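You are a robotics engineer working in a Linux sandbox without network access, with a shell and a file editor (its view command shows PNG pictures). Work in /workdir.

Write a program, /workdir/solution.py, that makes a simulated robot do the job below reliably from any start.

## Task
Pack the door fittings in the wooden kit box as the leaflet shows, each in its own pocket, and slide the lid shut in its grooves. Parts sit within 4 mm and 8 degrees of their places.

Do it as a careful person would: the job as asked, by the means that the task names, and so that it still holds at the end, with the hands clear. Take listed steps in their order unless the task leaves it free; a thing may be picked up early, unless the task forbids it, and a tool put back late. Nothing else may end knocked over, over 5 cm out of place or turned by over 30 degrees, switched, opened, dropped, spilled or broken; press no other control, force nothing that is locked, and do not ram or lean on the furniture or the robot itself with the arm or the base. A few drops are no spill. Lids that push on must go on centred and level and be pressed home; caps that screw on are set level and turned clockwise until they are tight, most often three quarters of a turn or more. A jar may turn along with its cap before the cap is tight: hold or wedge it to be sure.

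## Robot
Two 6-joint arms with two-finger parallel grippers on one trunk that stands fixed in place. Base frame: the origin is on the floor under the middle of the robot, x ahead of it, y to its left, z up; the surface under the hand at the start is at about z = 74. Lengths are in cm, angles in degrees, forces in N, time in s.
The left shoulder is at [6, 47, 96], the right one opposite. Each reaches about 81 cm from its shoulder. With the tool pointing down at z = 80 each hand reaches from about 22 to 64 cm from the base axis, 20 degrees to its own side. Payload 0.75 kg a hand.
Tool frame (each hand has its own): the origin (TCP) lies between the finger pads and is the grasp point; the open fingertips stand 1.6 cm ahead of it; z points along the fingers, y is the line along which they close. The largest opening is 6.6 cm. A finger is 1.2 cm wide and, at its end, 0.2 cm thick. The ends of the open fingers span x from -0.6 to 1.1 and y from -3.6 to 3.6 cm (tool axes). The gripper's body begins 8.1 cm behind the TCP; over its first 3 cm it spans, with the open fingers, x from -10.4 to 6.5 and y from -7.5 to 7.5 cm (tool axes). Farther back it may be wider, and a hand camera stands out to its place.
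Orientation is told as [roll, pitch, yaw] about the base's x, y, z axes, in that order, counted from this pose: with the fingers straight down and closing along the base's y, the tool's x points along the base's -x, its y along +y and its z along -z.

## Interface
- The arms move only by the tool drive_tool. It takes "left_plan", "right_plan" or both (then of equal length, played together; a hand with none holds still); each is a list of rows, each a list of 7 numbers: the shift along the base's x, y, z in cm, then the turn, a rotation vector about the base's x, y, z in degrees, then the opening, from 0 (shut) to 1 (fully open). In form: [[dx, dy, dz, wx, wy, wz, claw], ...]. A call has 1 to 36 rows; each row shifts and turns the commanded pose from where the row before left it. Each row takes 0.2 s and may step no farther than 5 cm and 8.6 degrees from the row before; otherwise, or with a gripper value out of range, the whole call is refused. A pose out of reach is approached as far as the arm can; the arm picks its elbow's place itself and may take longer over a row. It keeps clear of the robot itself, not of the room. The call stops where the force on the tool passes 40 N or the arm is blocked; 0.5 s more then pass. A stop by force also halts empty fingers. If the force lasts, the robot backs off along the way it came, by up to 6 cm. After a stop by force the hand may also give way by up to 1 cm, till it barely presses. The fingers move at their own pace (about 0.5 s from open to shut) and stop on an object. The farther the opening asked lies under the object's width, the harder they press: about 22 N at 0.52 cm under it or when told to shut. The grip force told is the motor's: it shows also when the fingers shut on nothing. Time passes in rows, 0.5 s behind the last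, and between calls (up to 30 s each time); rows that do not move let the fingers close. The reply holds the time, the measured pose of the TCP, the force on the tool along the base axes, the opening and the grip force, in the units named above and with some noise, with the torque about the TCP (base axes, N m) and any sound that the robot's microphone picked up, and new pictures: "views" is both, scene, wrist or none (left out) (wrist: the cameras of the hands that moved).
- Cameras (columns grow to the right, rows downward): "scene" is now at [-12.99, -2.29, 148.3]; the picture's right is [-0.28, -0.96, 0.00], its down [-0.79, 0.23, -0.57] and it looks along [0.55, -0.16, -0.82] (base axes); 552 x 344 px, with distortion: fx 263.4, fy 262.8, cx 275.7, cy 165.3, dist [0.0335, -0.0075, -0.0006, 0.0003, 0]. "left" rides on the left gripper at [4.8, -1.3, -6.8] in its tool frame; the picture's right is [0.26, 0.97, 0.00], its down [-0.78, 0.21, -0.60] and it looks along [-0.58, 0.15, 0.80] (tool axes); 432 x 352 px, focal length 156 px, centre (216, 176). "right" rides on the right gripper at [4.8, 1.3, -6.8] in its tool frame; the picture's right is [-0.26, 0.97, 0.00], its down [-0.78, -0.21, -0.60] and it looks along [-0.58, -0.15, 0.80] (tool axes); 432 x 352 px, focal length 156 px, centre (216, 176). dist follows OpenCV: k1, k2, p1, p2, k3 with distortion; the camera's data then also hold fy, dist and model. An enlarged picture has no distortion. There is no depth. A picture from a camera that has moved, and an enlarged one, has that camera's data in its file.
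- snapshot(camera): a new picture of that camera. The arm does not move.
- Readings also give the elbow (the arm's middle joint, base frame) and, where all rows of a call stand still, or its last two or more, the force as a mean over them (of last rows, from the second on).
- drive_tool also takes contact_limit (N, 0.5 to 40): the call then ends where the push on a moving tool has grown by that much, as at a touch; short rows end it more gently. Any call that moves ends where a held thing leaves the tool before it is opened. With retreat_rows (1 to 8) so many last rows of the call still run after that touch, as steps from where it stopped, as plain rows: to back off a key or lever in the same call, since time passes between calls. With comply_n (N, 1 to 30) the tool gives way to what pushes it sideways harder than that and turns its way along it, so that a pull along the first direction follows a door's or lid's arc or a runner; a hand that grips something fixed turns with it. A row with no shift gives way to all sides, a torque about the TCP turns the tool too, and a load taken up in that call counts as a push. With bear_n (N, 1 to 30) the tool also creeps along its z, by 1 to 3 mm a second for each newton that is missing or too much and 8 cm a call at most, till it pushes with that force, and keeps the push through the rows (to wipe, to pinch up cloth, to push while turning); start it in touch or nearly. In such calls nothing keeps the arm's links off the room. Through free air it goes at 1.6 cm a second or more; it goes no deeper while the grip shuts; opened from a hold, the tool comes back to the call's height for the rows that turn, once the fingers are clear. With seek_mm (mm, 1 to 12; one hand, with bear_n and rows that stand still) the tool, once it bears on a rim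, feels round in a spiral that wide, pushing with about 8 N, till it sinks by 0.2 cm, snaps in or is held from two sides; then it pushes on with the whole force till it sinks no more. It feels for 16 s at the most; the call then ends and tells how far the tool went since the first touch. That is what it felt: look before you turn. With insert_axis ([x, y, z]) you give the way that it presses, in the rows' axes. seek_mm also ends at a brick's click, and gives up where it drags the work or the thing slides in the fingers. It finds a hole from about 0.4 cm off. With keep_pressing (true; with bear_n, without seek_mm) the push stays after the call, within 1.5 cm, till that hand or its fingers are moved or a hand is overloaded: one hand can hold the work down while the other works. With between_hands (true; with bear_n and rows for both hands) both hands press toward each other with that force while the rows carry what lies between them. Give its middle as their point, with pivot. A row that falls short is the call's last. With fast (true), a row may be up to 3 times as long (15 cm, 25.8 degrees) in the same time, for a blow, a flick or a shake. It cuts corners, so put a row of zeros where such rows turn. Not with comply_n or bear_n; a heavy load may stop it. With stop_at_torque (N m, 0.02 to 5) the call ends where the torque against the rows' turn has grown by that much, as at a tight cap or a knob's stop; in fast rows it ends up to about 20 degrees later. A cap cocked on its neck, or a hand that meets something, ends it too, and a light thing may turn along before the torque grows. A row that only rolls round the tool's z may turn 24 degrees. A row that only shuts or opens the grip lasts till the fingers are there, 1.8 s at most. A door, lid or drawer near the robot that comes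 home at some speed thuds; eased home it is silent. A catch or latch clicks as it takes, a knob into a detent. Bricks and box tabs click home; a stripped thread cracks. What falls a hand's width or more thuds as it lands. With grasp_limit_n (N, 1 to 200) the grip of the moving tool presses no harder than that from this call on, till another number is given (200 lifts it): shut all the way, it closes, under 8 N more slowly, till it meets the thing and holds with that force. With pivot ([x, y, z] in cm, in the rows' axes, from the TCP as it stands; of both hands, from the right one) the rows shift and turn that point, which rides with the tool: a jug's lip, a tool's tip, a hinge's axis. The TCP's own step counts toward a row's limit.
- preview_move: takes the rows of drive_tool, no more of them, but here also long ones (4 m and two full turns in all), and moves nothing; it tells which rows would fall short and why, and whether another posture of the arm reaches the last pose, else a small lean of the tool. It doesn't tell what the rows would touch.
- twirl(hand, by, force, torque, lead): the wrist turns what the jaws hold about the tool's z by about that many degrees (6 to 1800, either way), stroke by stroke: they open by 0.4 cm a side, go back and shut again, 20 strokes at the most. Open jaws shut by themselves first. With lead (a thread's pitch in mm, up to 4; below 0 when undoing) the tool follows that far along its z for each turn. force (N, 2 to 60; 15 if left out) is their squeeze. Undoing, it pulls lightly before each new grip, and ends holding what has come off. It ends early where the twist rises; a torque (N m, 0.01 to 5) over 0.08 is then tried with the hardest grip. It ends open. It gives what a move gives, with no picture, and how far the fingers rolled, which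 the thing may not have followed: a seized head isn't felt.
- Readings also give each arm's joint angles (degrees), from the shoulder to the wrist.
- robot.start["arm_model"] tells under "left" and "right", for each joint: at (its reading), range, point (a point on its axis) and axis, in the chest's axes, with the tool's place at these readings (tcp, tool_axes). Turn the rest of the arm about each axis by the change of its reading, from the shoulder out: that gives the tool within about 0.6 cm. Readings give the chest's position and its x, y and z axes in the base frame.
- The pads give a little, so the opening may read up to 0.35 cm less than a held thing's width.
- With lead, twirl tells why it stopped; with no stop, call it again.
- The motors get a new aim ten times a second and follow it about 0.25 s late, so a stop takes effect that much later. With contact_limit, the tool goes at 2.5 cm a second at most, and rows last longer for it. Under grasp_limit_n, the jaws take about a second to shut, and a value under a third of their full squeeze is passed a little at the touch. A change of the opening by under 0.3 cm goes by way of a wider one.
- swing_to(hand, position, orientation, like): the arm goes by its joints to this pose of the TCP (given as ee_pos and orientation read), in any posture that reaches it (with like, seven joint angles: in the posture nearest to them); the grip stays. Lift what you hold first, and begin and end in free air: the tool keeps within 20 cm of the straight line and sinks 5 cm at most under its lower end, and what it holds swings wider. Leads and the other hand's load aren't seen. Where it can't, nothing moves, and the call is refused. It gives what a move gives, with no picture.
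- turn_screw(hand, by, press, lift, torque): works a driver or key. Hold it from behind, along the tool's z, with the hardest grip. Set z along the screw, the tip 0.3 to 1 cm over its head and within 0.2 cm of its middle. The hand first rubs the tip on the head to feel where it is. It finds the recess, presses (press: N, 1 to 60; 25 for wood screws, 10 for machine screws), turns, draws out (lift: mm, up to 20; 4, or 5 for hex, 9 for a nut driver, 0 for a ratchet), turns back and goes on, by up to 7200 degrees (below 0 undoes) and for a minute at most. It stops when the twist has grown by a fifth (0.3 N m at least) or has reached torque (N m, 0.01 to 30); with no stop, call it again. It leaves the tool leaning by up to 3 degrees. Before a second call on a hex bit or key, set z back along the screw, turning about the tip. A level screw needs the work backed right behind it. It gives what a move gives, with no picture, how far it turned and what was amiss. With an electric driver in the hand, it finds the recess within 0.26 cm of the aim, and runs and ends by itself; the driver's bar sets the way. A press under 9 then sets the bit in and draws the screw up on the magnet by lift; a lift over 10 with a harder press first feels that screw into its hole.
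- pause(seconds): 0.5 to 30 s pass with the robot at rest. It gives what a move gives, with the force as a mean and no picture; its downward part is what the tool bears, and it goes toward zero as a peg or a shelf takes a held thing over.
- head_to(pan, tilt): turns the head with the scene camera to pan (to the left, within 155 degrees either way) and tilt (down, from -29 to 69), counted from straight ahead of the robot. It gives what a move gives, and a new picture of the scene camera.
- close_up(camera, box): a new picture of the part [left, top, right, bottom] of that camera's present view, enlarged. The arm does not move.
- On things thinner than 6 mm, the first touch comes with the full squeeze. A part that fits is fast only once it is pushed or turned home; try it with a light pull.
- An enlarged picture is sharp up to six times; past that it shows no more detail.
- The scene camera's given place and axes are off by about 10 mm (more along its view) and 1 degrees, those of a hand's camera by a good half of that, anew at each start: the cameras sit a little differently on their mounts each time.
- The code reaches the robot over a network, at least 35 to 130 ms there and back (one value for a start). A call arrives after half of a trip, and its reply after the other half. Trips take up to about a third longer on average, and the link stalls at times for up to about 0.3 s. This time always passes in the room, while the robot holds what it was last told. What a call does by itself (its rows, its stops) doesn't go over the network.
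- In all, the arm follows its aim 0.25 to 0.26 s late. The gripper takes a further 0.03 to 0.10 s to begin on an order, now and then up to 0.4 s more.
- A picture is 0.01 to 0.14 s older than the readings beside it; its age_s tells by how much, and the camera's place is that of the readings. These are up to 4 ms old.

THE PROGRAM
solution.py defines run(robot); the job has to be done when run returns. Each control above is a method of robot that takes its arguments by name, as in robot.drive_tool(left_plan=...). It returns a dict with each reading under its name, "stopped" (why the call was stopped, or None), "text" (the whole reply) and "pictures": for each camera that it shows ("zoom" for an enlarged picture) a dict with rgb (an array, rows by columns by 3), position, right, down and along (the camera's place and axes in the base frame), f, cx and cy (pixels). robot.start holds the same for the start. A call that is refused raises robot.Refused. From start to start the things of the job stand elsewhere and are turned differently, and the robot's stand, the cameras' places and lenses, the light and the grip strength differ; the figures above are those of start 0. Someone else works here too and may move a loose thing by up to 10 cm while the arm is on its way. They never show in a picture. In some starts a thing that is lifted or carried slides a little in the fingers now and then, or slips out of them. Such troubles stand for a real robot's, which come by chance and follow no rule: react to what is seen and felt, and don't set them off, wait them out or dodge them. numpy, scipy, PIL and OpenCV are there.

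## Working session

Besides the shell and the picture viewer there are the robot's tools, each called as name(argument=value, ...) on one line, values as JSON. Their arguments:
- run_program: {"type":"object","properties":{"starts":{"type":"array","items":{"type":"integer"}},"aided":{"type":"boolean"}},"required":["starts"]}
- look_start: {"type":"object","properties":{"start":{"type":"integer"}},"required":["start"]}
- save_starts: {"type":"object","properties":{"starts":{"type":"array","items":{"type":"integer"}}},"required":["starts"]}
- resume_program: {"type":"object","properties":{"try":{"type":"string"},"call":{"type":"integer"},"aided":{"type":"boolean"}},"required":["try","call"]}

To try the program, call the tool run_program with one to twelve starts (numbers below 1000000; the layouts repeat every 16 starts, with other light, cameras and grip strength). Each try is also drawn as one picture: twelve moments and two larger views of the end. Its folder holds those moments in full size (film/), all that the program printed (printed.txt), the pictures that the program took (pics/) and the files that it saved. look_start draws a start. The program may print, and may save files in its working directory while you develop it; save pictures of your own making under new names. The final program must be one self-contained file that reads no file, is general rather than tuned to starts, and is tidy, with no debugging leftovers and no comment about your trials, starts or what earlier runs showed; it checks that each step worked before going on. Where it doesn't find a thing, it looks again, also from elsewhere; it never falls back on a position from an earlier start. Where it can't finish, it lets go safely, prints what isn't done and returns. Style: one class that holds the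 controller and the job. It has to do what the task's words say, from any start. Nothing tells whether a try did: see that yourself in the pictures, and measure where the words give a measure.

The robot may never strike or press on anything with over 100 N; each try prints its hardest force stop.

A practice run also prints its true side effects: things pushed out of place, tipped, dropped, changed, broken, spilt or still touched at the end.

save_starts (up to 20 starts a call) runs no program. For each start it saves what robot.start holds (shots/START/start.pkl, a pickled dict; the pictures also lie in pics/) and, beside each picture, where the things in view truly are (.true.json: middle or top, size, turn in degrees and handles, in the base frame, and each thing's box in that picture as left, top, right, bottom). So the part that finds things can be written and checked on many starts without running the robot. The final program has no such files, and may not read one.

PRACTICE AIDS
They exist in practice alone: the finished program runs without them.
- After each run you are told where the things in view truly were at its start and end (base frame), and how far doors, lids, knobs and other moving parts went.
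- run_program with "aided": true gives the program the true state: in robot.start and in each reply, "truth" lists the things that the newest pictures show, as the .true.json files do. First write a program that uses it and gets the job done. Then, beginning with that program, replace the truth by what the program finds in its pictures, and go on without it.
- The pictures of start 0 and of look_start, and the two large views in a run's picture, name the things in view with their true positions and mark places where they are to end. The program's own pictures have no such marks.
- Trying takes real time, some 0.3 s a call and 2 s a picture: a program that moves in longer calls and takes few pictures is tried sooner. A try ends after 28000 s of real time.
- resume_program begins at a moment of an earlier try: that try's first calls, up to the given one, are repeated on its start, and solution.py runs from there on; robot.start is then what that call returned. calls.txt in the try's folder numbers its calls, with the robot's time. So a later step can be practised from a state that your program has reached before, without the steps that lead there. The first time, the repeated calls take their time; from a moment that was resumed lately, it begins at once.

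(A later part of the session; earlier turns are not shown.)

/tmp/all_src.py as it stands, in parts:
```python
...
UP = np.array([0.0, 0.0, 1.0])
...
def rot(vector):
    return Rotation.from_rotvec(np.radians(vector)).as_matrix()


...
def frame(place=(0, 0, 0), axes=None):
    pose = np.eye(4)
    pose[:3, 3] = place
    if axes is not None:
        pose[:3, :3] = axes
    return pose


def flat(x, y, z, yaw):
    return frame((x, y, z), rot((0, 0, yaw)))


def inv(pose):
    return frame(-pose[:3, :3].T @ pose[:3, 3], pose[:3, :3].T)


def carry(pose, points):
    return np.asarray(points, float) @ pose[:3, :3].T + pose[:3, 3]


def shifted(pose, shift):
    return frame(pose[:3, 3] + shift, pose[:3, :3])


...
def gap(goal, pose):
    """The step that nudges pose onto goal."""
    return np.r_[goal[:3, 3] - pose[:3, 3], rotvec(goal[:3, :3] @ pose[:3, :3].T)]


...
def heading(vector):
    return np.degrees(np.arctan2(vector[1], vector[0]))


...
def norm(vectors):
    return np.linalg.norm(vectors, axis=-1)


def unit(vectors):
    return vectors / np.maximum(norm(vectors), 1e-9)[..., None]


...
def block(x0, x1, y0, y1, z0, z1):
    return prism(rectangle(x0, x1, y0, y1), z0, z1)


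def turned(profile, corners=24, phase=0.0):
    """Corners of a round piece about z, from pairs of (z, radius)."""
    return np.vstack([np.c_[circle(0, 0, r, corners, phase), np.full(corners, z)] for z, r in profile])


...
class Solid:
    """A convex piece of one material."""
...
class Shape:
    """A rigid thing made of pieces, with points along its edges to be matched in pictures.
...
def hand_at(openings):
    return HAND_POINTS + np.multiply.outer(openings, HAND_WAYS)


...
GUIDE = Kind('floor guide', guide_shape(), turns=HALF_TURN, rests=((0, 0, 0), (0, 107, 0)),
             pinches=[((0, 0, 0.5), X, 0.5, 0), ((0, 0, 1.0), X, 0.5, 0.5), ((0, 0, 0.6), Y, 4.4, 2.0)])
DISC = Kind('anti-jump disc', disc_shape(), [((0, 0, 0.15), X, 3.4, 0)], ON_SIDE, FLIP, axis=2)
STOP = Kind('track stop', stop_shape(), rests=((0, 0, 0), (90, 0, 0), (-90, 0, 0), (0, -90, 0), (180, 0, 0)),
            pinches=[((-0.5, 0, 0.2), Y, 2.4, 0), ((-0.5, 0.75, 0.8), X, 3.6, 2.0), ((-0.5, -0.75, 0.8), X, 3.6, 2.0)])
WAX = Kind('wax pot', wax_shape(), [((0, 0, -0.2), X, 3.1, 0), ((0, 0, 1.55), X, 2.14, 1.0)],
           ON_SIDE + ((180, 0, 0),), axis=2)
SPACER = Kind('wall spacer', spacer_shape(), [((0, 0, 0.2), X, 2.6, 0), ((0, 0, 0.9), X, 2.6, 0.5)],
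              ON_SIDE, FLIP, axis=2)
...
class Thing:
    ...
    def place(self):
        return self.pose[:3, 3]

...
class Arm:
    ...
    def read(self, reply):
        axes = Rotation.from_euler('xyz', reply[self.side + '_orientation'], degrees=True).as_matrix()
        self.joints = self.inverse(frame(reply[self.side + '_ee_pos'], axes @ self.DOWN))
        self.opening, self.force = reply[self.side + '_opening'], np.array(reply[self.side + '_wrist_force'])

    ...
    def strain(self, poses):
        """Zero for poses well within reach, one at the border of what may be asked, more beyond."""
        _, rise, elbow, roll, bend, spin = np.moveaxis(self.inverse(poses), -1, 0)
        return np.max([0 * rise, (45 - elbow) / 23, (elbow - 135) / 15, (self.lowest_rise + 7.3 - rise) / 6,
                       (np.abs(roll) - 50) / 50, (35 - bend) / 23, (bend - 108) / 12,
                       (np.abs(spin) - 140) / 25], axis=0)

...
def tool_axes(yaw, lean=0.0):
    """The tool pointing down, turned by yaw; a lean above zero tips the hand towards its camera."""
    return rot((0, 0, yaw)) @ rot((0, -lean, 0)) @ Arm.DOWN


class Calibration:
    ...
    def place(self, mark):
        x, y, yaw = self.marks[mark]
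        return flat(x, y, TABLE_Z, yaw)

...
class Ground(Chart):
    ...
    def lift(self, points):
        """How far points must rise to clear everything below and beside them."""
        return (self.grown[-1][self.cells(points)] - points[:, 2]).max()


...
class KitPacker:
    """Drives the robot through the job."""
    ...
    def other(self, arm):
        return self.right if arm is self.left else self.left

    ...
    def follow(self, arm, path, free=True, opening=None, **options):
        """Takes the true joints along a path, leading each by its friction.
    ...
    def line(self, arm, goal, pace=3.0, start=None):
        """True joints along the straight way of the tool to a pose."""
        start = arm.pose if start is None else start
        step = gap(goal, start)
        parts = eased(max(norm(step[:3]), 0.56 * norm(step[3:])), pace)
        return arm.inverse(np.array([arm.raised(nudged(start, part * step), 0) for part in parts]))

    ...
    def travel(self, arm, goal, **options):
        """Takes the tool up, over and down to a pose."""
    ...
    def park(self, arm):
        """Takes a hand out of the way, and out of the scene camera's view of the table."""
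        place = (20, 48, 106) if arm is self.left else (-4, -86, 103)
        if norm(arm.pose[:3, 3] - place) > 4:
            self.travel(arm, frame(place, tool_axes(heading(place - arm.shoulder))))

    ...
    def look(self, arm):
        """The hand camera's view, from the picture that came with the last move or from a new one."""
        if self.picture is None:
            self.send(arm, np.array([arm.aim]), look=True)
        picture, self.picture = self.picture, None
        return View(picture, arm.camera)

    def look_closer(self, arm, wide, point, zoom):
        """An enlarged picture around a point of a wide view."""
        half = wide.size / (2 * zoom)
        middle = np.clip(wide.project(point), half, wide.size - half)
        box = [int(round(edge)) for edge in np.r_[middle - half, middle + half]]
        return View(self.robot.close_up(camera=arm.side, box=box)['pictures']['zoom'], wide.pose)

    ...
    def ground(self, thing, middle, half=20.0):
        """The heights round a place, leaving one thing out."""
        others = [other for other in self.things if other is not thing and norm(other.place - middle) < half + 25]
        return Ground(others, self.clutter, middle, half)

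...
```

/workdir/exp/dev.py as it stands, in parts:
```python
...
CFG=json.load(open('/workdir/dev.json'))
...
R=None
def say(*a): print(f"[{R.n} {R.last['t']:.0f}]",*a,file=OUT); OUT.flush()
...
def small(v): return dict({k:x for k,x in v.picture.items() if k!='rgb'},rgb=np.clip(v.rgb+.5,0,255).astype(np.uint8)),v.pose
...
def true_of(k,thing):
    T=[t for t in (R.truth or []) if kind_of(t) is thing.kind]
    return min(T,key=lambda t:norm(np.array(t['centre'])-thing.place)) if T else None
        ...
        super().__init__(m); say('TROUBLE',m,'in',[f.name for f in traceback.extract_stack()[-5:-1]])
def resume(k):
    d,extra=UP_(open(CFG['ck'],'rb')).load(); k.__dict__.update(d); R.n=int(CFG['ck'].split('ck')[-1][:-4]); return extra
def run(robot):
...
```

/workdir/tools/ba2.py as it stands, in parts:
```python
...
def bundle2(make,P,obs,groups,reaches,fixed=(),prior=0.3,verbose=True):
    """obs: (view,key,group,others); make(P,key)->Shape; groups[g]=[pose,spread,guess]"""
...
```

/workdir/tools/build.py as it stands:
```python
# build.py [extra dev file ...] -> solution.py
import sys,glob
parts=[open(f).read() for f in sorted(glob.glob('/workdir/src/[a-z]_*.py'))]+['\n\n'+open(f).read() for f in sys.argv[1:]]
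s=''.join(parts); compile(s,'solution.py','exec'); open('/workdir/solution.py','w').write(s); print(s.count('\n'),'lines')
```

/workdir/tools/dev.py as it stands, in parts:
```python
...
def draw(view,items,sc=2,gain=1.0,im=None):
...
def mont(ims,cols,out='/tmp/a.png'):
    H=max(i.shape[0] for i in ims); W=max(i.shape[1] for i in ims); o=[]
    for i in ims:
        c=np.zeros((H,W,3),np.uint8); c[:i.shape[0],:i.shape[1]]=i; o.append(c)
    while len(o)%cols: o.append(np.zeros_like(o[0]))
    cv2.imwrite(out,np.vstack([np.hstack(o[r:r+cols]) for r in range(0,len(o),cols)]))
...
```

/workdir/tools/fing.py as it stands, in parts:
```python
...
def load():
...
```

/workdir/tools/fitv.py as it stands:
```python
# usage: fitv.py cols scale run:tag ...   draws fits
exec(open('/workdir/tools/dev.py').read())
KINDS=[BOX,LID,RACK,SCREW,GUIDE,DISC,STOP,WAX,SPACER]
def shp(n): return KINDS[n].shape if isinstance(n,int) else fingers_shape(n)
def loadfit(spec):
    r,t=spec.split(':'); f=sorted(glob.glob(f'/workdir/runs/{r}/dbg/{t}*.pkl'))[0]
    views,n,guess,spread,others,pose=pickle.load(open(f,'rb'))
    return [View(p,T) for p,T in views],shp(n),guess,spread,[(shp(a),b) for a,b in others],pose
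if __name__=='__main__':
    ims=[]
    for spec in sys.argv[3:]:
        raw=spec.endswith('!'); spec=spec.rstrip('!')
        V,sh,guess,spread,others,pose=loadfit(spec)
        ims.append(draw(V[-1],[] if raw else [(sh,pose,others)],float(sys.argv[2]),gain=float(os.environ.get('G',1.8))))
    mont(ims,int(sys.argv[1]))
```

View /tmp/a.png

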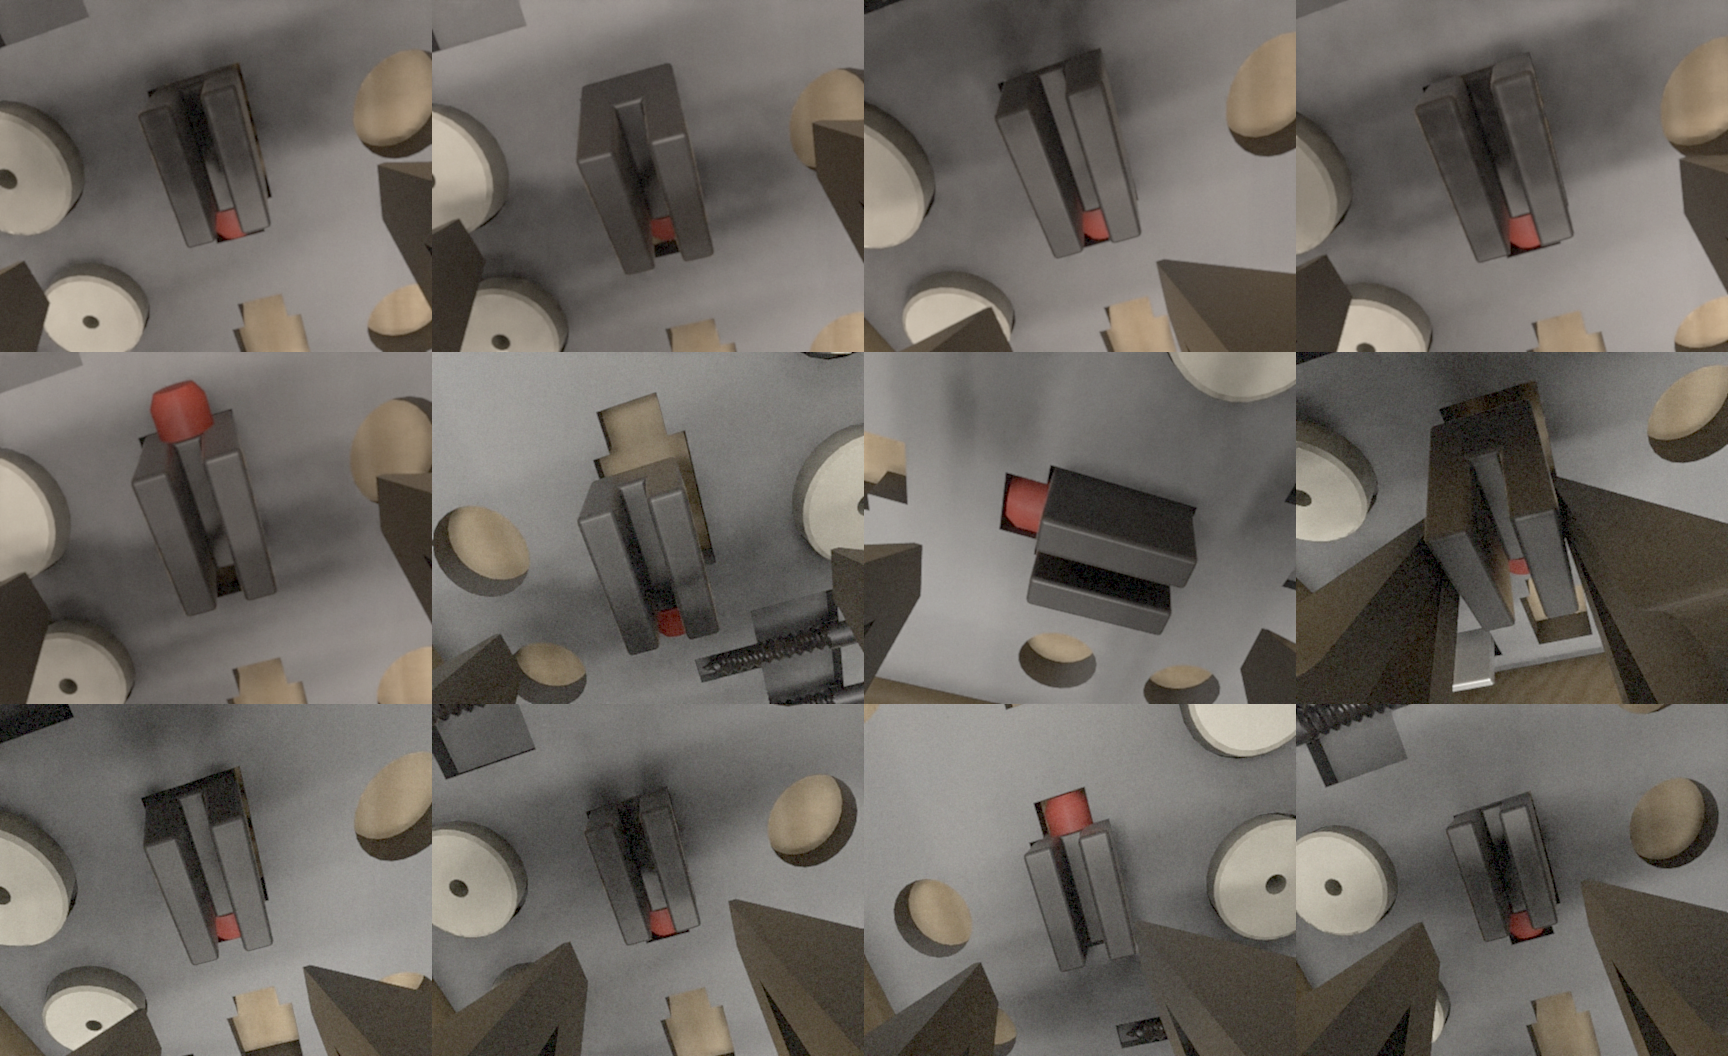

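```bash
cd /workdir; cat > /tmp/b1.py <<'E'
__name__='x'
exec(open('/workdir/tools/fitv.py').read()); exec(open('/workdir/tools/ba2.py').read())
def eased_block(x0,x1,y0,y1,z0,z1,c):
    return np.vstack([block(x0+a,x1-a,y0+b,y1-b,z0+d,z1-d) for a,b,d in c*(1-np.eye(3))])
def make(P,key):
    x0,x1,h,g,c=P['x0'],P['x1'],P['h'],P['g'],P['c']
    body=[eased_block(x0,x1,-h,h,P['z0'],P['zs'],c)]+[eased_block(x0,x1,a,b,P['z0'],P['z1'],c) for a,b in((-h,-g),(g,h))]
    bumper=turned([(x1,P['r0']),(x1+P['l0'],P['r']),(P['xe']-P['l1'],P['r']),(P['xe'],P['r1'])],16)[:,[2,0,1]]+P['zb']*UP
    return Shape([Solid(p,'black') for p in body]+[Solid(bumper,'red')],.1)
P=dict(x0=-2.3,x1=1.3,h=1.2,g=.4,c=.05,z0=-1.8,z1=1.8,zs=-.4,r0=.66,l0=.1,r=.7,l1=.24,r1=.48,xe=2.3,zb=-.8)
specs=['014_start0:'+t for t in '238_301 242_305 244_308 261_322 276_333 287_343 289_344 399_453 296_351 309_362'.split()]+['014_start6:'+t for t in '233_369 283_426 308_445 313_447 356_479 404_525 442_570 163_244 360_481 408_526'.split()]
obs=[];groups={}
for s in specs:
    V,sh,guess,spread,others,pose=loadfit(s); obs.append((V[0],0,s,others)); groups[s]=[pose,[.4,.4,.4,4,4,4],pose]
P=bundle2(make,P,obs,groups,[6,5,4,4,3,3,3,2,2,2],fixed=('x0','h','z0','z1','xe'))
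for s in specs: print(s,gap(groups[s][0],groups[s][2]))
sh=make(P,0)
mont([draw(o[0],[(sh,groups[o[2]][0],o[3])],1.2,1.8) for o in [obs[i] for i in (0,2,4,7,11,12,15,17,10)]],3)
E
python3 /tmp/b1.py
```

```text
n 12097 share 0.77 med 0.34 last step 0.004
{'x1': 1.353, 'g': 0.416, 'c': 0.001, 'zs': -0.25, 'r0': 0.615, 'l0': 0.149, 'r': 0.73, 'l1': 0.149, 'r1': 0.636, 'zb': -0.852}
014_start0:238_301 [-0.04  0.05 -0.13 -1.22 -0.2  -0.39]
014_start0:242_305 [ 0.03  0.06 -0.05 -0.18  0.5   0.48]
014_start0:244_308 [ 0.04  0.07 -0.04 -0.04 -0.09  0.46]
014_start0:261_322 [-0.06  0.02 -0.12  1.04  1.63 -0.12]
014_start0:276_333 [-0.04  0.12  0.2   3.02  3.26  0.85]
014_start0:287_343 [-0.07  0.03 -0.12  1.43  2.1   0.13]
014_start0:289_344 [-0.05  0.03 -0.05  0.96  1.53  0.02]
014_start0:399_453 [-0.06  0.04 -0.01  1.14  2.25  0.66]
014_start0:296_351 [ 0.01  0.04  0.01  1.01 -0.33 -0.5 ]
014_start0:309_362 [-0.04 -0.04 -0.09 -0.19  0.04  0.24]
014_start6:233_369 [ 0.01  0.03 -0.14 -0.13  0.6   0.3 ]
014_start6:283_426 [ 0.16 -0.01 -0.16 -0.27 -1.48 -0.11]
014_start6:308_445 [-0.   -0.01 -0.01  0.09 -0.14  0.08]
014_start6:313_447 [-0.06 -0.07 -0.09 -0.28  1.98  0.31]
014_start6:356_479 [-0.05  0.02 -0.1   1.24  1.36 -0.02]
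014_start6:404_525 [ 0.01  0.07 -0.04  0.5  -0.28  0.  ]
014_start6:442_570 [-0.08 -0.   -0.17  0.41  2.24 -0.06]
014_start6:163_244 [ 0.13  0.09 -0.2  -1.59 -0.85 -0.31]
014_start6:360_481 [ 0.15 -0.01 -0.16 -0.55 -1.41 -0.27]
014_start6:408_526 [ 0.12  0.08 -0.16  1.71 -1.48  0.83]
```

View /tmp/a.png

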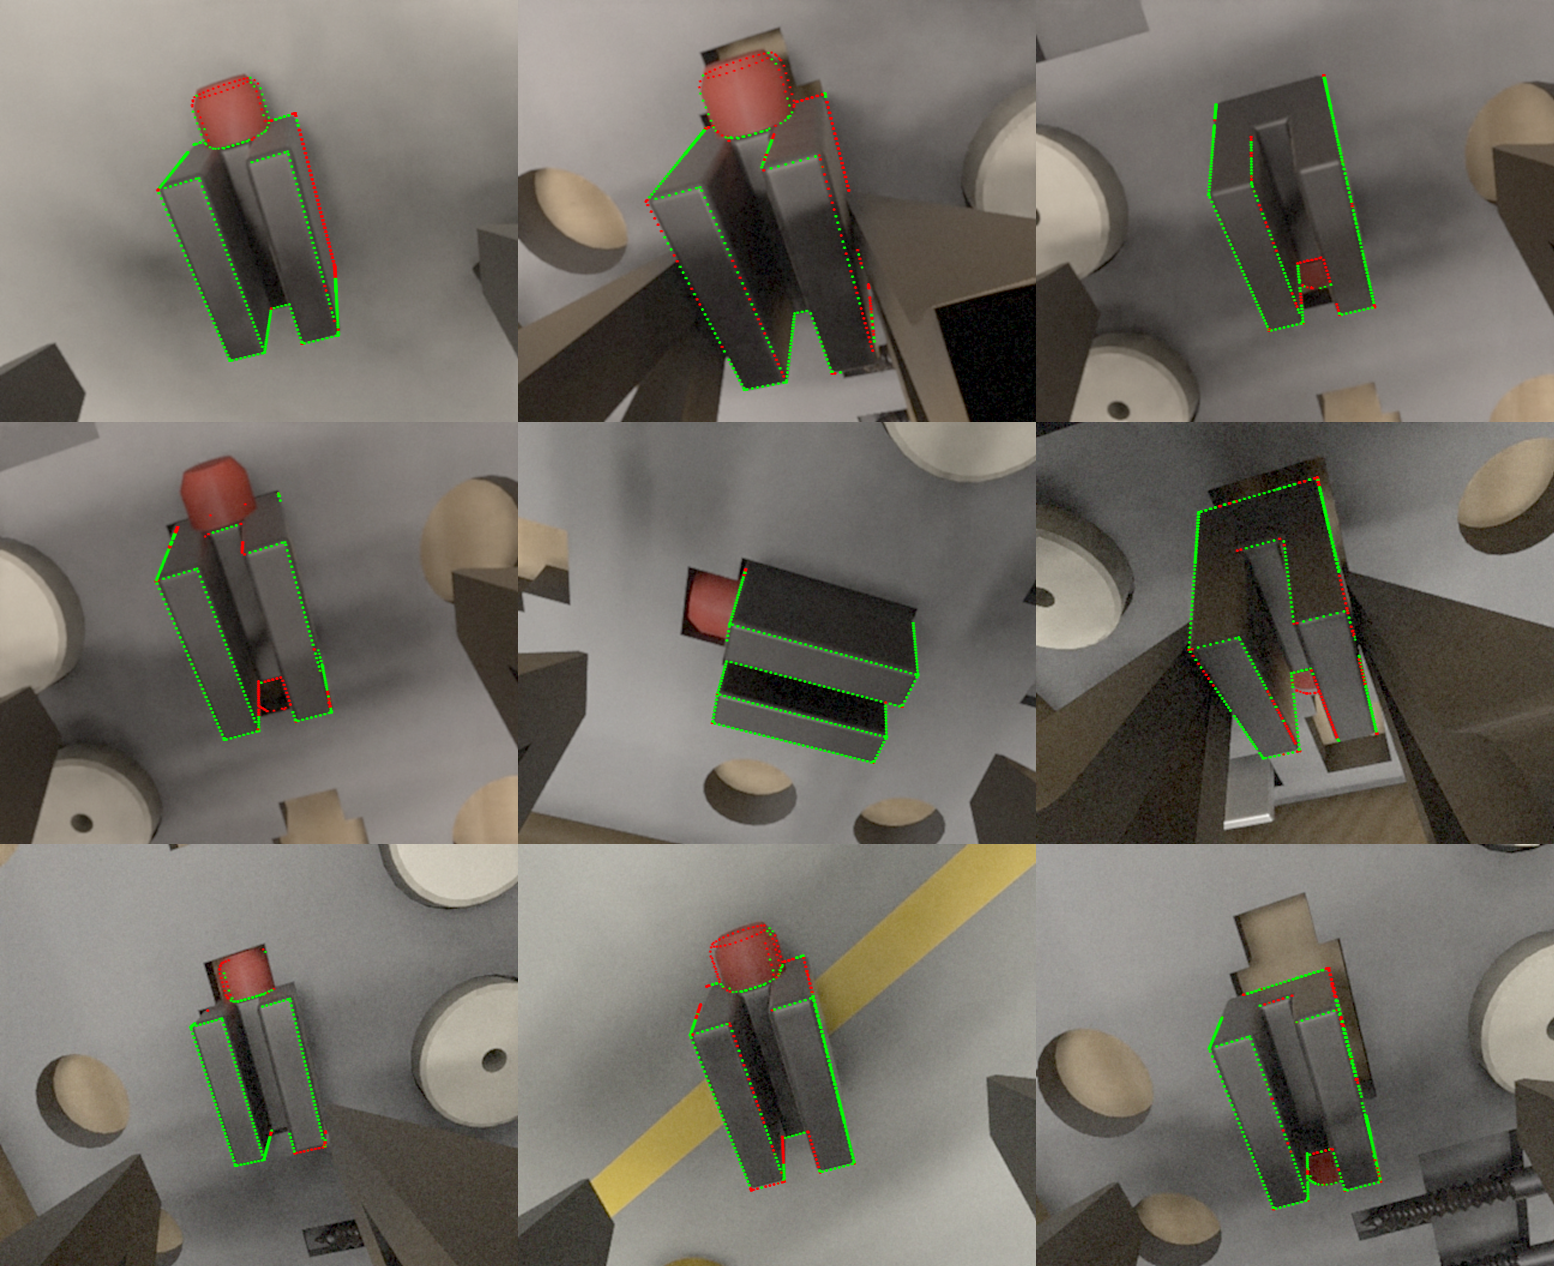

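```bash
cd /workdir; cat > exp/e7.py <<'E'
def tru(k,th):
    t=true_of(k,th); bx=true_of(k,k.box)
    return f"TRUE {np.array(t['centre'])} yaw {t['yaw']} tilt {t['tilt']} box {bx['centre']} {bx['yaw']}" if t and bx else 'no truth'
def main(R):
    k=KitPacker(R); _,side,tool,depth=resume(k); arm=k.left if side=='left' else k.right; th=arm.load
    part=tool@arm.held; say('part',part[:3,3],'axes',part[:3,0],'tool x',tool[:3,0])
    rel=lambda:gap(arm.pose,tool)
    for off in (0.3*part[:3,0],0.3*part[:3,1]):
        base=shifted(tool,off)
        k.follow(arm,k.line(arm,shifted(base,UP*1.6),1.0),look=True); say('hover',rel(),arm.force,tru(k,th))
        for z in (1.3,1.1,0.9,0.7,0.5,0.3,0.1):
            k.follow(arm,k.line(arm,shifted(base,UP*z),.5),free=False,look=True); say('z',z,rel(),arm.force,np.array(R.last[side+'_torque']),tru(k,th))
            if true_of(k,th)['tilt']>7: break
        k.follow(arm,k.line(arm,shifted(base,UP*1.9),1.0),look=True); say('up',rel(),arm.force,tru(k,th))
        if true_of(k,th)['tilt']>7: break
E
echo '{"ck":"/workdir/runs/014_start0/dbg/ck244.pkl"}' > dev.json; python3 tools/build.py exp/dev.py exp/e7.py
```

```text
1979 lines
```

resume_program(try="014_start0", call=244, aided=true)

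```text
start 0: the program ran to its end; ended at 581 s after 0 calls; force stops 0; side effects: kit stop0 is still touched; kit stop0 does not stay where it was left; picture: runs/015_start0/film.png
truly, at the start (base frame, cm): wooden kit box middle [59.1, -4.6, 77.4], turned -87.0 degrees; sliding lid middle [36.0, -5.3, 75.2], turned -91.0 degrees; wall spacer middle [29.4, 29.0, 75.9], turned -141.0 degrees; wall spacer middle [34.7, 28.0, 75.9], turned -63.0 degrees; wall spacer middle [28.2, 12.9, 75.9], turned 19.0 degrees; wall spacer middle [40.1, 25.1, 75.9], turned -42.0 degrees; coach screw middle [54.6, 25.0, 75.2], turned 173.0 degrees; coach screw middle [43.0, 16.6, 74.6], turned 124.0 degrees; coach screw middle [57.6, 32.1, 74.6], turned -91.0 degrees; coach screw middle [60.5, 13.4, 74.6], turned 89.0 degrees; track stop middle [40.0, -32.8, 75.8], turned -47.0 degrees; track stop middle [32.8, -35.4, 75.8], turned -106.0 degrees; anti-jump disc middle [56.2, -25.3, 74.9], turned 16.0 degrees; anti-jump disc middle [58.2, -35.0, 74.9], turned -40.0 degrees; floor guide middle [70.1, -43.5, 75.7], turned -75.0 degrees; wax pot middle [66.6, -24.4, 76.3], turned 95.0 degrees
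truly, at the end (base frame, cm): wooden kit box middle [35.7, -5.9, 77.4], turned -90.0 degrees; sliding lid middle [27.2, -74.5, 75.2], turned -81.0 degrees; wall spacer middle [29.4, 29.0, 75.9], turned -141.0 degrees; wall spacer middle [34.7, 28.0, 75.9], turned -63.0 degrees; wall spacer middle [28.2, 12.9, 75.9], turned 19.0 degrees; wall spacer middle [40.1, 25.1, 75.9], turned -42.0 degrees; coach screw middle [32.0, -2.5, 76.0], turned -89.0 degrees; coach screw middle [31.9, 3.1, 76.0], turned -89.0 degrees; coach screw middle [31.9, 5.9, 76.0], turned -90.0 degrees; coach screw middle [31.9, 0.3, 76.0], turned -89.0 degrees; track stop middle [35.7, -8.6, 78.6], turned -90.0 degrees; track stop middle [32.8, -35.4, 75.8], turned -106.0 degrees; anti-jump disc middle [30.5, -12.1, 76.1], turned -58.0 degrees; anti-jump disc middle [30.4, -7.2, 76.1], turned -113.0 degrees; floor guide middle [30.7, -17.2, 77.0], turned -88.0 degrees; wax pot middle [66.6, -24.4, 76.3], turned 95.0 degrees
EXC mount = inv(self.pose) @ told_pose(start['pictures'][side])
                                                 ~~~~~~~~~~~~~~~~~^^^^^^
KeyError: 'left'
```

```bash
cd /workdir; python3 - <<'E'
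s=open('exp/dev.py').read()
s=s.replace("def resume(k):\n    d,extra=","def blank(R):\n    if not CFG.get('ck'): return KitPacker(R)\n    k=KitPacker.__new__(KitPacker); k.robot=R; k.picture=None; return k\ndef resume(k):\n    d,extra=")
open('exp/dev.py','w').write(s)
E
sed -i 's/k=KitPacker(R)/k=blank(R)/' exp/e7.py exp/e6.py; python3 tools/build.py exp/dev.py exp/e7.py
```

```text
1982 lines
```

resume_program(try="014_start0", call=244, aided=true)

```text
start 0: the program ran to its end; ended at 605 s after 18 calls; force stops 0; side effects: kit stop0 is still touched; picture: runs/016_start0/film.png
truly, at the start (base frame, cm): wooden kit box middle [59.1, -4.6, 77.4], turned -87.0 degrees; sliding lid middle [36.0, -5.3, 75.2], turned -91.0 degrees; wall spacer middle [29.4, 29.0, 75.9], turned -141.0 degrees; wall spacer middle [34.7, 28.0, 75.9], turned -63.0 degrees; wall spacer middle [28.2, 12.9, 75.9], turned 19.0 degrees; wall spacer middle [40.1, 25.1, 75.9], turned -42.0 degrees; coach screw middle [54.6, 25.0, 75.2], turned 173.0 degrees; coach screw middle [43.0, 16.6, 74.6], turned 124.0 degrees; coach screw middle [57.6, 32.1, 74.6], turned -91.0 degrees; coach screw middle [60.5, 13.4, 74.6], turned 89.0 degrees; track stop middle [40.0, -32.8, 75.8], turned -47.0 degrees; track stop middle [32.8, -35.4, 75.8], turned -106.0 degrees; anti-jump disc middle [56.2, -25.3, 74.9], turned 16.0 degrees; anti-jump disc middle [58.2, -35.0, 74.9], turned -40.0 degrees; floor guide middle [70.1, -43.5, 75.7], turned -75.0 degrees; wax pot middle [66.6, -24.4, 76.3], turned 95.0 degrees
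truly, at the end (base frame, cm): wooden kit box middle [35.7, -5.9, 77.4], turned -90.0 degrees; sliding lid middle [27.2, -74.5, 75.2], turned -81.0 degrees; wall spacer middle [29.4, 29.0, 75.9], turned -141.0 degrees; wall spacer middle [34.7, 28.0, 75.9], turned -63.0 degrees; wall spacer middle [28.2, 12.9, 75.9], turned 19.0 degrees; wall spacer middle [40.1, 25.1, 75.9], turned -42.0 degrees; coach screw middle [32.0, -2.5, 76.0], turned -89.0 degrees; coach screw middle [31.9, 3.1, 76.0], turned -89.0 degrees; coach screw middle [31.9, 5.9, 76.0], turned -90.0 degrees; coach screw middle [31.9, 0.3, 76.0], turned -89.0 degrees; track stop middle [36.3, -8.6, 78.5], turned -89.0 degrees; track stop middle [32.8, -35.4, 75.8], turned -106.0 degrees; anti-jump disc middle [30.5, -12.1, 76.1], turned -58.0 degrees; anti-jump disc middle [30.4, -7.2, 76.1], turned -113.0 degrees; floor guide middle [30.7, -17.2, 77.0], turned -88.0 degrees; wax pot middle [66.6, -24.4, 76.3], turned 95.0 degrees
```

```bash
cd /workdir; cat runs/016_start0/out.txt | cut -c1-220
```

```text
[244 580] part [35.73 -8.42 76.62] axes [ 0.01 -1.   -0.  ] tool x [ 0.03 -1.   -0.01]
[245 582] hover [ 0.08 -0.25  1.53 -0.12 -0.07 -0.18] [1.  2.2 2.3] TRUE [36.  -8.9 78.2] yaw -89.0 tilt 2 box [35.7, -5.9, 77.4] -90.0
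[246 583] z 1.3 [-0.01 -0.34  1.3  -0.11  0.12  0.12] [-0.4 -1.9  1.6] [ 0.01 -0.12  0.02] TRUE [35.9 -9.  78. ] yaw -89.0 tilt 2 box [35.7, -5.9, 77.4] -90.0
[247 584] z 1.1 [ 0.02 -0.28  1.17  0.18 -0.18  0.21] [4.4 5.8 5.6] [-0.33  0.26  0.  ] TRUE [35.9 -8.9 77.9] yaw -89.0 tilt 2 box [35.7, -5.9, 77.4] -90.0
[248 585] z 0.9 [ 0.09 -0.2   1.18  0.28 -0.18 -0.19] [-11.  -12.7   3.3] [ 0.13 -0.04  0.  ] TRUE [36.  -8.8 77.9] yaw -89.0 tilt 2 box [35.7, -5.9, 77.4] -90.0
[249 587] z 0.7 [ 0.08 -0.12  1.1   0.48 -0.29  0.21] [-4.1 -4.3  5.6] [ 0.09 -0.15 -0.01] TRUE [36.  -8.7 77.8] yaw -88.0 tilt 2 box [35.7, -5.9, 77.4] -90.0
[250 588] z 0.5 [ 0.1  -0.11  1.07  0.47 -0.39 -0.29] [-1.6 -0.9  8.2] [-0.15  0.1  -0.06] TRUE [36.  -8.7 77.8] yaw -89.0 tilt 2 box [35.7, -5.9, 77.4] -90.0
[251 590] z 0.3 [ 0.1  -0.1   1.06  0.47 -0.49 -0.2 ] [ 0.6  2.2 13.5] [-0.45  0.21 -0.03] TRUE [36.  -8.7 77.8] yaw -89.0 tilt 2 box [35.7, -5.9, 77.4] -90.0
[252 591] z 0.1 [ 0.12 -0.08  1.05  0.47 -0.59 -0.2 ] [-0.2  2.1 15.6] [-0.42  0.28  0.03] TRUE [36.  -8.7 77.8] yaw -89.0 tilt 2 box [35.7, -5.9, 77.4] -90.0
[253 593] up [ 0.02 -0.27  1.81 -0.21  0.03 -0.17] [-1.3 -0.6 -9.9] TRUE [35.9 -8.9 78.5] yaw -89.0 tilt 2 box [35.7, -5.9, 77.4] -90.0
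[254 594] hover [ 0.28 -0.    1.81  0.19 -0.18  0.32] [-10.3 -11.5  -0.8] TRUE [36.2 -8.6 78.6] yaw -88.0 tilt 2 box [35.7, -5.9, 77.4] -90.0
[255 596] z 1.3 [ 0.4   0.05  1.33  0.28 -0.18 -0.08] [ -9.8 -12.2   0.7] [ 0.3  -0.14 -0.02] TRUE [36.3 -8.6 78.1] yaw -89.0 tilt 2 box [35.7, -5.9, 77.4] -90.0
[256 597] z 1.1 [ 0.42  0.06  1.11  0.18 -0.18 -0.28] [-4.1 -5.8  1.6] [ 0.23 -0.32  0.  ] TRUE [36.3 -8.6 77.8] yaw -89.0 tilt 2 box [35.7, -5.9, 77.4] -90.0
[257 598] z 0.9 [ 0.44  0.05  1.08  0.19 -0.18  0.22] [2.8 3.8 7.2] [-0.18  0.04  0.  ] TRUE [36.3 -8.6 77.8] yaw -88.0 tilt 2 box [35.7, -5.9, 77.4] -90.0
[258 599] z 0.7 [ 0.44  0.06  1.07  0.28 -0.18 -0.08] [-0.5 -2.4  9.3] [-0.22  0.09  0.03] TRUE [36.3 -8.6 77.8] yaw -89.0 tilt 2 box [35.7, -5.9, 77.4] -90.0
[259 601] z 0.5 [ 0.49  0.14  1.05  0.58 -0.39 -0.09] [ 2.9  4.  12.3] [-0.33  0.07  0.01] TRUE [36.4 -8.5 77.8] yaw -89.0 tilt 2 box [35.7, -5.9, 77.4] -90.0
[260 602] z 0.3 [ 0.5   0.15  1.05  0.58 -0.39 -0.09] [-4.3 -7.7 11.8] [-0.26  0.13 -0.02] TRUE [36.4 -8.5 77.8] yaw -89.0 tilt 2 box [35.7, -5.9, 77.4] -90.0
[261 604] z 0.1 [ 0.51  0.15  1.03  0.58 -0.39 -0.19] [ 0.  -0.9 16.6] [-0.24  0.12 -0.02] TRUE [36.4 -8.5 77.8] yaw -89.0 tilt 2 box [35.7, -5.9, 77.4] -90.0
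[262 605] up [ 0.4   0.04  1.73 -0.01  0.03 -0.17] [  1.7   1.2 -10.3] TRUE [36.3 -8.6 78.5] yaw -89.0 tilt 2 box [35.7, -5.9, 77.4] -90.0
[262 605] END real 62 cpu 1
```

```bash
cd /workdir; cat > exp/e7.py <<'E'
def tru(k,th):
    t=true_of(k,th)
    return f"TRUE {np.array(t['centre'])} yaw {t['yaw']} tilt {t['tilt']}" if t else 'no truth'
def main(R):
    k=blank(R); _,side,tool,depth=resume(k); arm=k.left if side=='left' else k.right; th=arm.load
    part=flat(44,-28,75.8,-90)@frame(axes=rot((0,14,0))); part[2,3]+=74-carry(part,th.kind.shape.corners)[:,2].min()
    base=part@inv(arm.held); rel=lambda:gap(arm.pose,base)
    k.travel(arm,shifted(base,UP*.6),look=True); th.pose=part; say('hover',rel(),arm.force,tru(k,th))
    for z in (.2,0,-.2,-.4,-.6,-.8,-1,-1.2,-1.5):
        k.follow(arm,k.line(arm,shifted(base,UP*z),.5),free=False,look=True); say('z',z,rel(),arm.force,tru(k,th))
        if true_of(k,th)['tilt']<3: break
    k.follow(arm,k.line(arm,shifted(base,UP*1.9),1.0),look=True); say('up',rel(),arm.force,tru(k,th))
E
python3 tools/build.py exp/dev.py exp/e7.py
```

```text
1979 lines
```

resume_program(try="014_start0", call=244, aided=true)

```text
start 0: the program ran to its end; ended at 601 s after 11 calls; force stops 0; side effects: kit stop0 is still touched; picture: runs/017_start0/film.png
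truly, at the start (base frame, cm): wooden kit box middle [59.1, -4.6, 77.4], turned -87.0 degrees; sliding lid middle [36.0, -5.3, 75.2], turned -91.0 degrees; wall spacer middle [29.4, 29.0, 75.9], turned -141.0 degrees; wall spacer middle [34.7, 28.0, 75.9], turned -63.0 degrees; wall spacer middle [28.2, 12.9, 75.9], turned 19.0 degrees; wall spacer middle [40.1, 25.1, 75.9], turned -42.0 degrees; coach screw middle [54.6, 25.0, 75.2], turned 173.0 degrees; coach screw middle [43.0, 16.6, 74.6], turned 124.0 degrees; coach screw middle [57.6, 32.1, 74.6], turned -91.0 degrees; coach screw middle [60.5, 13.4, 74.6], turned 89.0 degrees; track stop middle [40.0, -32.8, 75.8], turned -47.0 degrees; track stop middle [32.8, -35.4, 75.8], turned -106.0 degrees; anti-jump disc middle [56.2, -25.3, 74.9], turned 16.0 degrees; anti-jump disc middle [58.2, -35.0, 74.9], turned -40.0 degrees; floor guide middle [70.1, -43.5, 75.7], turned -75.0 degrees; wax pot middle [66.6, -24.4, 76.3], turned 95.0 degrees
truly, at the end (base frame, cm): wooden kit box middle [35.7, -5.9, 77.4], turned -90.0 degrees; sliding lid middle [27.2, -74.5, 75.2], turned -81.0 degrees; wall spacer middle [29.4, 29.0, 75.9], turned -141.0 degrees; wall spacer middle [34.7, 28.0, 75.9], turned -63.0 degrees; wall spacer middle [28.2, 12.9, 75.9], turned 19.0 degrees; wall spacer middle [40.1, 25.1, 75.9], turned -42.0 degrees; coach screw middle [32.0, -2.5, 76.0], turned -89.0 degrees; coach screw middle [31.9, 3.1, 76.0], turned -89.0 degrees; coach screw middle [31.9, 5.9, 76.0], turned -90.0 degrees; coach screw middle [31.9, 0.3, 76.0], turned -89.0 degrees; track stop middle [44.2, -28.4, 78.2], turned -90.0 degrees; track stop middle [32.8, -35.4, 75.8], turned -106.0 degrees; anti-jump disc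 middle [30.5, -12.1, 76.1], turned -58.0 degrees; anti-jump disc middle [30.4, -7.2, 76.1], turned -113.0 degrees; floor guide middle [30.7, -17.2, 77.0], turned -88.0 degrees; wax pot middle [66.6, -24.4, 76.3], turned 95.0 degrees
```

```bash
cd /workdir; cat runs/017_start0/out.txt | cut -c1-220
```

```text
[245 585] hover [-0.03  0.03  0.53  0.07  0.32 -0.03] [0.7 0.2 2.9] TRUE [ 44.  -28.3  76.6] yaw -90.0 tilt 15
[246 586] z 0.2 [-0.05 -0.01  0.29  0.06  0.23 -0.16] [3.3 0.2 3. ] TRUE [ 44.  -28.3  76.4] yaw -90.0 tilt 15
[247 588] z 0 [-0.02 -0.02  0.03 -0.15 -0.06 -0.14] [-5.4 -3.1  4.8] TRUE [ 44.  -28.3  76.1] yaw -90.0 tilt 15
[248 589] z -0.2 [ 0.06  0.01  0.05  0.05 -0.16  0.03] [-10.8  -3.3   4.6] TRUE [ 44.1 -28.2  76.1] yaw -89.0 tilt 15
[249 590] z -0.4 [ 0.28  0.08  0.02  0.23 -0.75 -0.62] [ 0.  -0.5  7.1] TRUE [ 44.4 -28.2  76.1] yaw -90.0 tilt 15
[250 592] z -0.6 [ 0.28  0.1   0.01  0.24 -0.75 -0.32] [-7.9 -1.5  8.6] TRUE [ 44.4 -28.2  76.1] yaw -89.0 tilt 15
[251 593] z -0.8 [ 0.4   0.16 -0.01  0.53 -1.04 -0.4 ] [-9.1 -2.9 11.4] TRUE [ 44.5 -28.1  76.1] yaw -89.0 tilt 14
[252 595] z -1 [ 0.48  0.34 -0.19  0.53 -1.14 -0.43] [-9.  -1.7 11.6] TRUE [ 44.5 -27.9  76. ] yaw -89.0 tilt 10
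[253 597] z -1.2 [ 0.48  0.35 -0.24  0.63 -1.14 -0.53] [ 0.3  2.5 11.9] TRUE [ 44.5 -27.9  76. ] yaw -90.0 tilt 8
[254 599] z -1.5 [ 0.44  0.46 -0.51  0.82 -1.24 -0.36] [ 1.   3.5 13.9] TRUE [ 44.5 -27.8  75.8] yaw -90.0 tilt 3
[255 601] up [ 0.17 -0.15  1.88 -0.24 -0.15 -0.45] [ -1.1   0.4 -10.5] TRUE [ 44.2 -28.4  78.2] yaw -90.0 tilt 2
[255 601] END real 25 cpu 1
```

```bash
cd /workdir
cat > /tmp/l.py <<'E'
__name__='x'
exec(open('/workdir/tools/fitv.py').read())
import collections
C=collections.defaultdict(list)
for f in sorted(glob.glob('/workdir/runs/*/dbg/[0-9]*_*.pkl')):
    try: views,n,guess,spread,others,pose=pickle.load(open(f,'rb'))
    except Exception as e: continue
    if isinstance(n,int) and n>2 and views[0][0]['f']>200:
        k=KINDS[n]
        if abs(guess[2,3]-74-k.rests[0][2,3])<.05 and guess[2,2]>.99: C[k.name].append(f.split('/')[3]+':'+f.split('/')[-1][:7])
for k,v in C.items(): print(k,len(v),' '.join(v[:30]))
E
python3 /tmp/l.py; ls runs; cat exp/e4.py | head -50
```

```text
coach screw 24 011_start4:058_039 011_start4:071_044 011_start4:082_049 011_start7:049_034 012_start11:049_034 012_start5:047_034 014_start0:053_159 014_start0:053_160 014_start0:067_170 014_start0:067_171 014_start0:110_217 014_start0:110_218 014_start6:060_170 014_start6:060_171 014_start6:073_181 014_start6:073_182 014_start6:085_191 014_start6:085_192 014_start6:087_194 014_start6:087_195 014_start6:100_206 014_start6:100_207 014_start6:110_211 014_start6:110_212
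floor guide 2 014_start0:139_235 014_start6:124_222
anti-jump disc 4 014_start0:169_250 014_start0:190_268 014_start6:137_229 014_start6:151_237
track stop 6 014_start0:238_301 014_start0:238_302 014_start6:163_244 014_start6:163_245 014_start6:360_480 014_start6:360_481
002_start0
003_start0
003_start1
003_start2
003_start3
003_start4
003_start5
003_start6
003_start7
004_start0
005_start0
006_start0
007_start0
007_start3
008_start3
009_start3
010_start3
011_start4
011_start7
012_start11
012_start5
013_start0
013_start1
013_start12
013_start2
013_start6
013_start9
014_start0
014_start6
015_start0
016_start0
017_start0
RACKS={59.1:(53.98,21.81,-98.4),61.1:(53.27,22.52,-89.7),64.5:(58.31,17.5,-90),55.8:(48.65,33.4,-89),58.9:(53.38,22.52,-90.2),60.8:(49.56,21.88,-76.3),54.5:(48.09,32.9,-90),58.0:(53.16,32.56,-89.6)}
def aided_survey(k):
    k.overview()
    for t in R.truth:
        kind=kind_of(t); P=flat(*t['centre'][:2],74,t['yaw'])@kind.rests[0]
        if kind is SCREW and t['centre'][2]>74.8: P=flat(*t['centre'],t['yaw'])
        k.things.append(Thing(kind,P))
    k.box,k.lid=[[t for t in k.things if t.kind is x][0] for x in(BOX,LID)]
    r=RACKS.get(round(k.box.place[0],1))
    if r: k.things.append(Thing(RACK,flat(*r[:2],74,r[2])))
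    k.clutter=Chart((0,-130),(100,70),.25,74); k.bare=Chart((10,-130),(90,70),.25,0); s=k.bare.spots(); b=k.box.place
    k.bare.values[(s[...,0]>k.lid.place[0]-11)&(s[...,0]<b[0]+12)&(s[...,1]<b[1]+38)&(s[...,1]>b[1]-42)]=1
    s=k.clutter.spots(); k.clutter.values[(s[...,0]>b[0]+14)&(np.abs(s[...,1]-b[1])<20)]=100
def insert(self,arm,tool,depth):
    checkpoint(self,'insert',arm.side,tool,depth); mode=CFG.get('mode',0)
    rel=lambda:gap(arm.pose,tool)
    say('  hover',rel())
    above=shifted(tool,UP*(depth+.3))
    self.follow(arm,np.vstack([self.line(arm,above,1.0),self.line(arm,shifted(tool,-.1*UP),.5,above)]),free=False); say('  land',rel(),R.last[arm.side+'_wrist_force'])
    for i in range(3):
        if rel()[2]<.3: break
        r=self.send(arm,np.array([arm.aim]*2),bear_n=6,seek_mm=3,insert_axis=[0,0,-1]); say('  seek',rel(),r['text'][:260].replace('\n',' '))
KitPacker.insert=insert
def main(R):
    k=KitPacker(R); first=0
    if CFG.get('ck'): first=resume(k)[1]
    else:
        for a in k.arms: k.park(a)
        aided_survey(k); b=k.box.place.copy(); e=k.lid.place[0]-11
        k.calibrate(); say('cal',k.calibration.errors,k.box.place,k.lid.place)
        m=k.take(k.lid,k.site(k.lid,[flat(e+1.5,b[1]-77,74,-90)],half=32)); k.set_down(m.arm,m.goal)
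        k.draw_box(); say('box',k.box.place,yaw_of(k.box.pose),true_of(k,k.box))
        for a in k.arms: k.park(a)
        k.overview()
    for i,(kind,seat) in list(enumerate(SEATS))[first:]:
        checkpoint(k,'pack',i); k.pack(kind,seat)
        th=[t for t in k.things if t.seat is seat][0]; t=true_of(k,th); bx=true_of(k,k.box)
        if t and bx: say('RESULT',kind.name,carry(inv(flat(*bx['centre'][:2],74,bx['yaw'])),t['centre'])-seat[:3,3],t['yaw']-bx['yaw'],t['tilt'])
    for a in k.arms: k.park(a)
    checkpoint(k,'lid',14); k.overview()
```

```bash
cd /workdir; grep -h 'CK' runs/014_start6/out.txt | head -4; cat > exp/e8.py <<'E'
def main(R):
    k=blank(R); resume(k); data=[]; done={}
    for th in sorted(k.things,key=lambda t:t.place[1]):
        if th.kind not in (STOP,GUIDE,DISC,WAX,SPACER) or done.get(th.kind,0)>=(2 if th.kind is STOP else 1): continue
        arm=k.left if th.place[1]>0 else k.right
        if th.kind is SPACER and norm(th.place[:2]-arm.shoulder[:2])<33: continue
        done[th.kind]=done.get(th.kind,0)+1; k.park(k.other(arm)); b=heading(th.place-arm.shoulder); n=0
        for turn in (-130,-85,-40,0,45,90,130):
            best=None
            for out in (0,10,20,30):
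                ax=rot(np.cross(unit((th.place-arm.shoulder)*[1,1,0]),UP)*out)@tool_axes(b+turn)
                tool=frame(th.place-ax[:,2]*2.0,ax); g=k.ground(None,th.place)
                tool=shifted(tool,UP*(g.lift(carry(tool,hand_at(6.6)))+.8))
                if arm.strain(tool[None])[0]<.9: best=tool; break
            if best is None: continue
            k.travel(arm,best,opening=6.6,look=True); wide=k.look(arm); v=k.look_closer(arm,wide,th.place,3)
            t=true_of(k,th); data.append((KINDS.index(th.kind),id(th),small(v),th.pose,arm.pose,t)); n+=1
        say(th.kind.name,th.place,n)
    pickle.dump(data,open('dbg/parts.pkl','wb'))
E
echo '{"ck":"/workdir/runs/014_start0/dbg/ck51.pkl"}' > dev.json; python3 tools/build.py exp/dev.py exp/e8.py
```

```text
[30 98] CK 30 lid -2
[39 136] CK 39 draw -1
[57 186] CK 57 pack 0
[67 212] CK 67 insert left
1986 lines
```

resume_program(try="014_start0", call=51, aided=true)

```text
start 0: the program ran to its end; ended at 383 s after 90 calls; force stops 0; side effects: none; picture: runs/018_start0/film.png
truly, at the start (base frame, cm): wooden kit box middle [59.1, -4.6, 77.4], turned -87.0 degrees; sliding lid middle [36.0, -5.3, 75.2], turned -91.0 degrees; wall spacer middle [29.4, 29.0, 75.9], turned -141.0 degrees; wall spacer middle [34.7, 28.0, 75.9], turned -63.0 degrees; wall spacer middle [28.2, 12.9, 75.9], turned 19.0 degrees; wall spacer middle [40.1, 25.1, 75.9], turned -42.0 degrees; coach screw middle [54.6, 25.0, 75.2], turned 173.0 degrees; coach screw middle [43.0, 16.6, 74.6], turned 124.0 degrees; coach screw middle [57.6, 32.1, 74.6], turned -91.0 degrees; coach screw middle [60.5, 13.4, 74.6], turned 89.0 degrees; track stop middle [40.0, -32.8, 75.8], turned -47.0 degrees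; track stop middle [32.8, -35.4, 75.8], turned -106.0 degrees; anti-jump disc middle [56.2, -25.3, 74.9], turned 16.0 degrees; anti-jump disc middle [58.2, -35.0, 74.9], turned -40.0 degrees; floor guide middle [70.1, -43.5, 75.7], turned -75.0 degrees; wax pot middle [66.6, -24.4, 76.3], turned 95.0 degrees
truly, at the end (base frame, cm): wooden kit box middle [35.4, -5.7, 77.4], turned -90.0 degrees; sliding lid middle [27.2, -74.5, 75.2], turned -81.0 degrees; wall spacer middle [29.4, 29.0, 75.9], turned -141.0 degrees; wall spacer middle [34.7, 28.0, 75.9], turned -63.0 degrees; wall spacer middle [28.2, 12.9, 75.9], turned 19.0 degrees; wall spacer middle [40.1, 25.1, 75.9], turned -42.0 degrees; coach screw middle [60.5, 13.4, 74.6], turned 89.0 degrees; track stop middle [40.0, -32.8, 75.8], turned -47.0 degrees; track stop middle [32.8, -35.4, 75.8], turned -106.0 degrees; anti-jump disc middle [56.2, -25.3, 74.9], turned 16.0 degrees; anti-jump disc middle [58.2, -35.0, 74.9], turned -40.0 degrees; floor guide middle [70.1, -43.5, 75.7], turned -75.0 degrees; wax pot middle [66.6, -24.4, 76.3], turned 95.0 degrees; screw rest middle [54.0, 21.8, 75.0], turned -99.0 degrees
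```

```bash
cd /workdir; cat runs/018_start0/out.txt; echo '{"ck":"/workdir/runs/014_start6/dbg/ck57.pkl"}' > dev.json
```

```text
[65 191] floor guide [ 70.07 -43.41  75.7 ] 7
[80 227] track stop [ 32.7  -35.27  75.8 ] 7
[95 268] anti-jump disc [ 58.15 -34.93  74.91] 7
[110 305] track stop [ 39.87 -32.66  75.8 ] 7
[125 344] wax pot [ 66.66 -24.29  76.3 ] 7
[141 383] wall spacer [28.07 13.   75.91] 7
[141 383] END real 227 cpu 4
```

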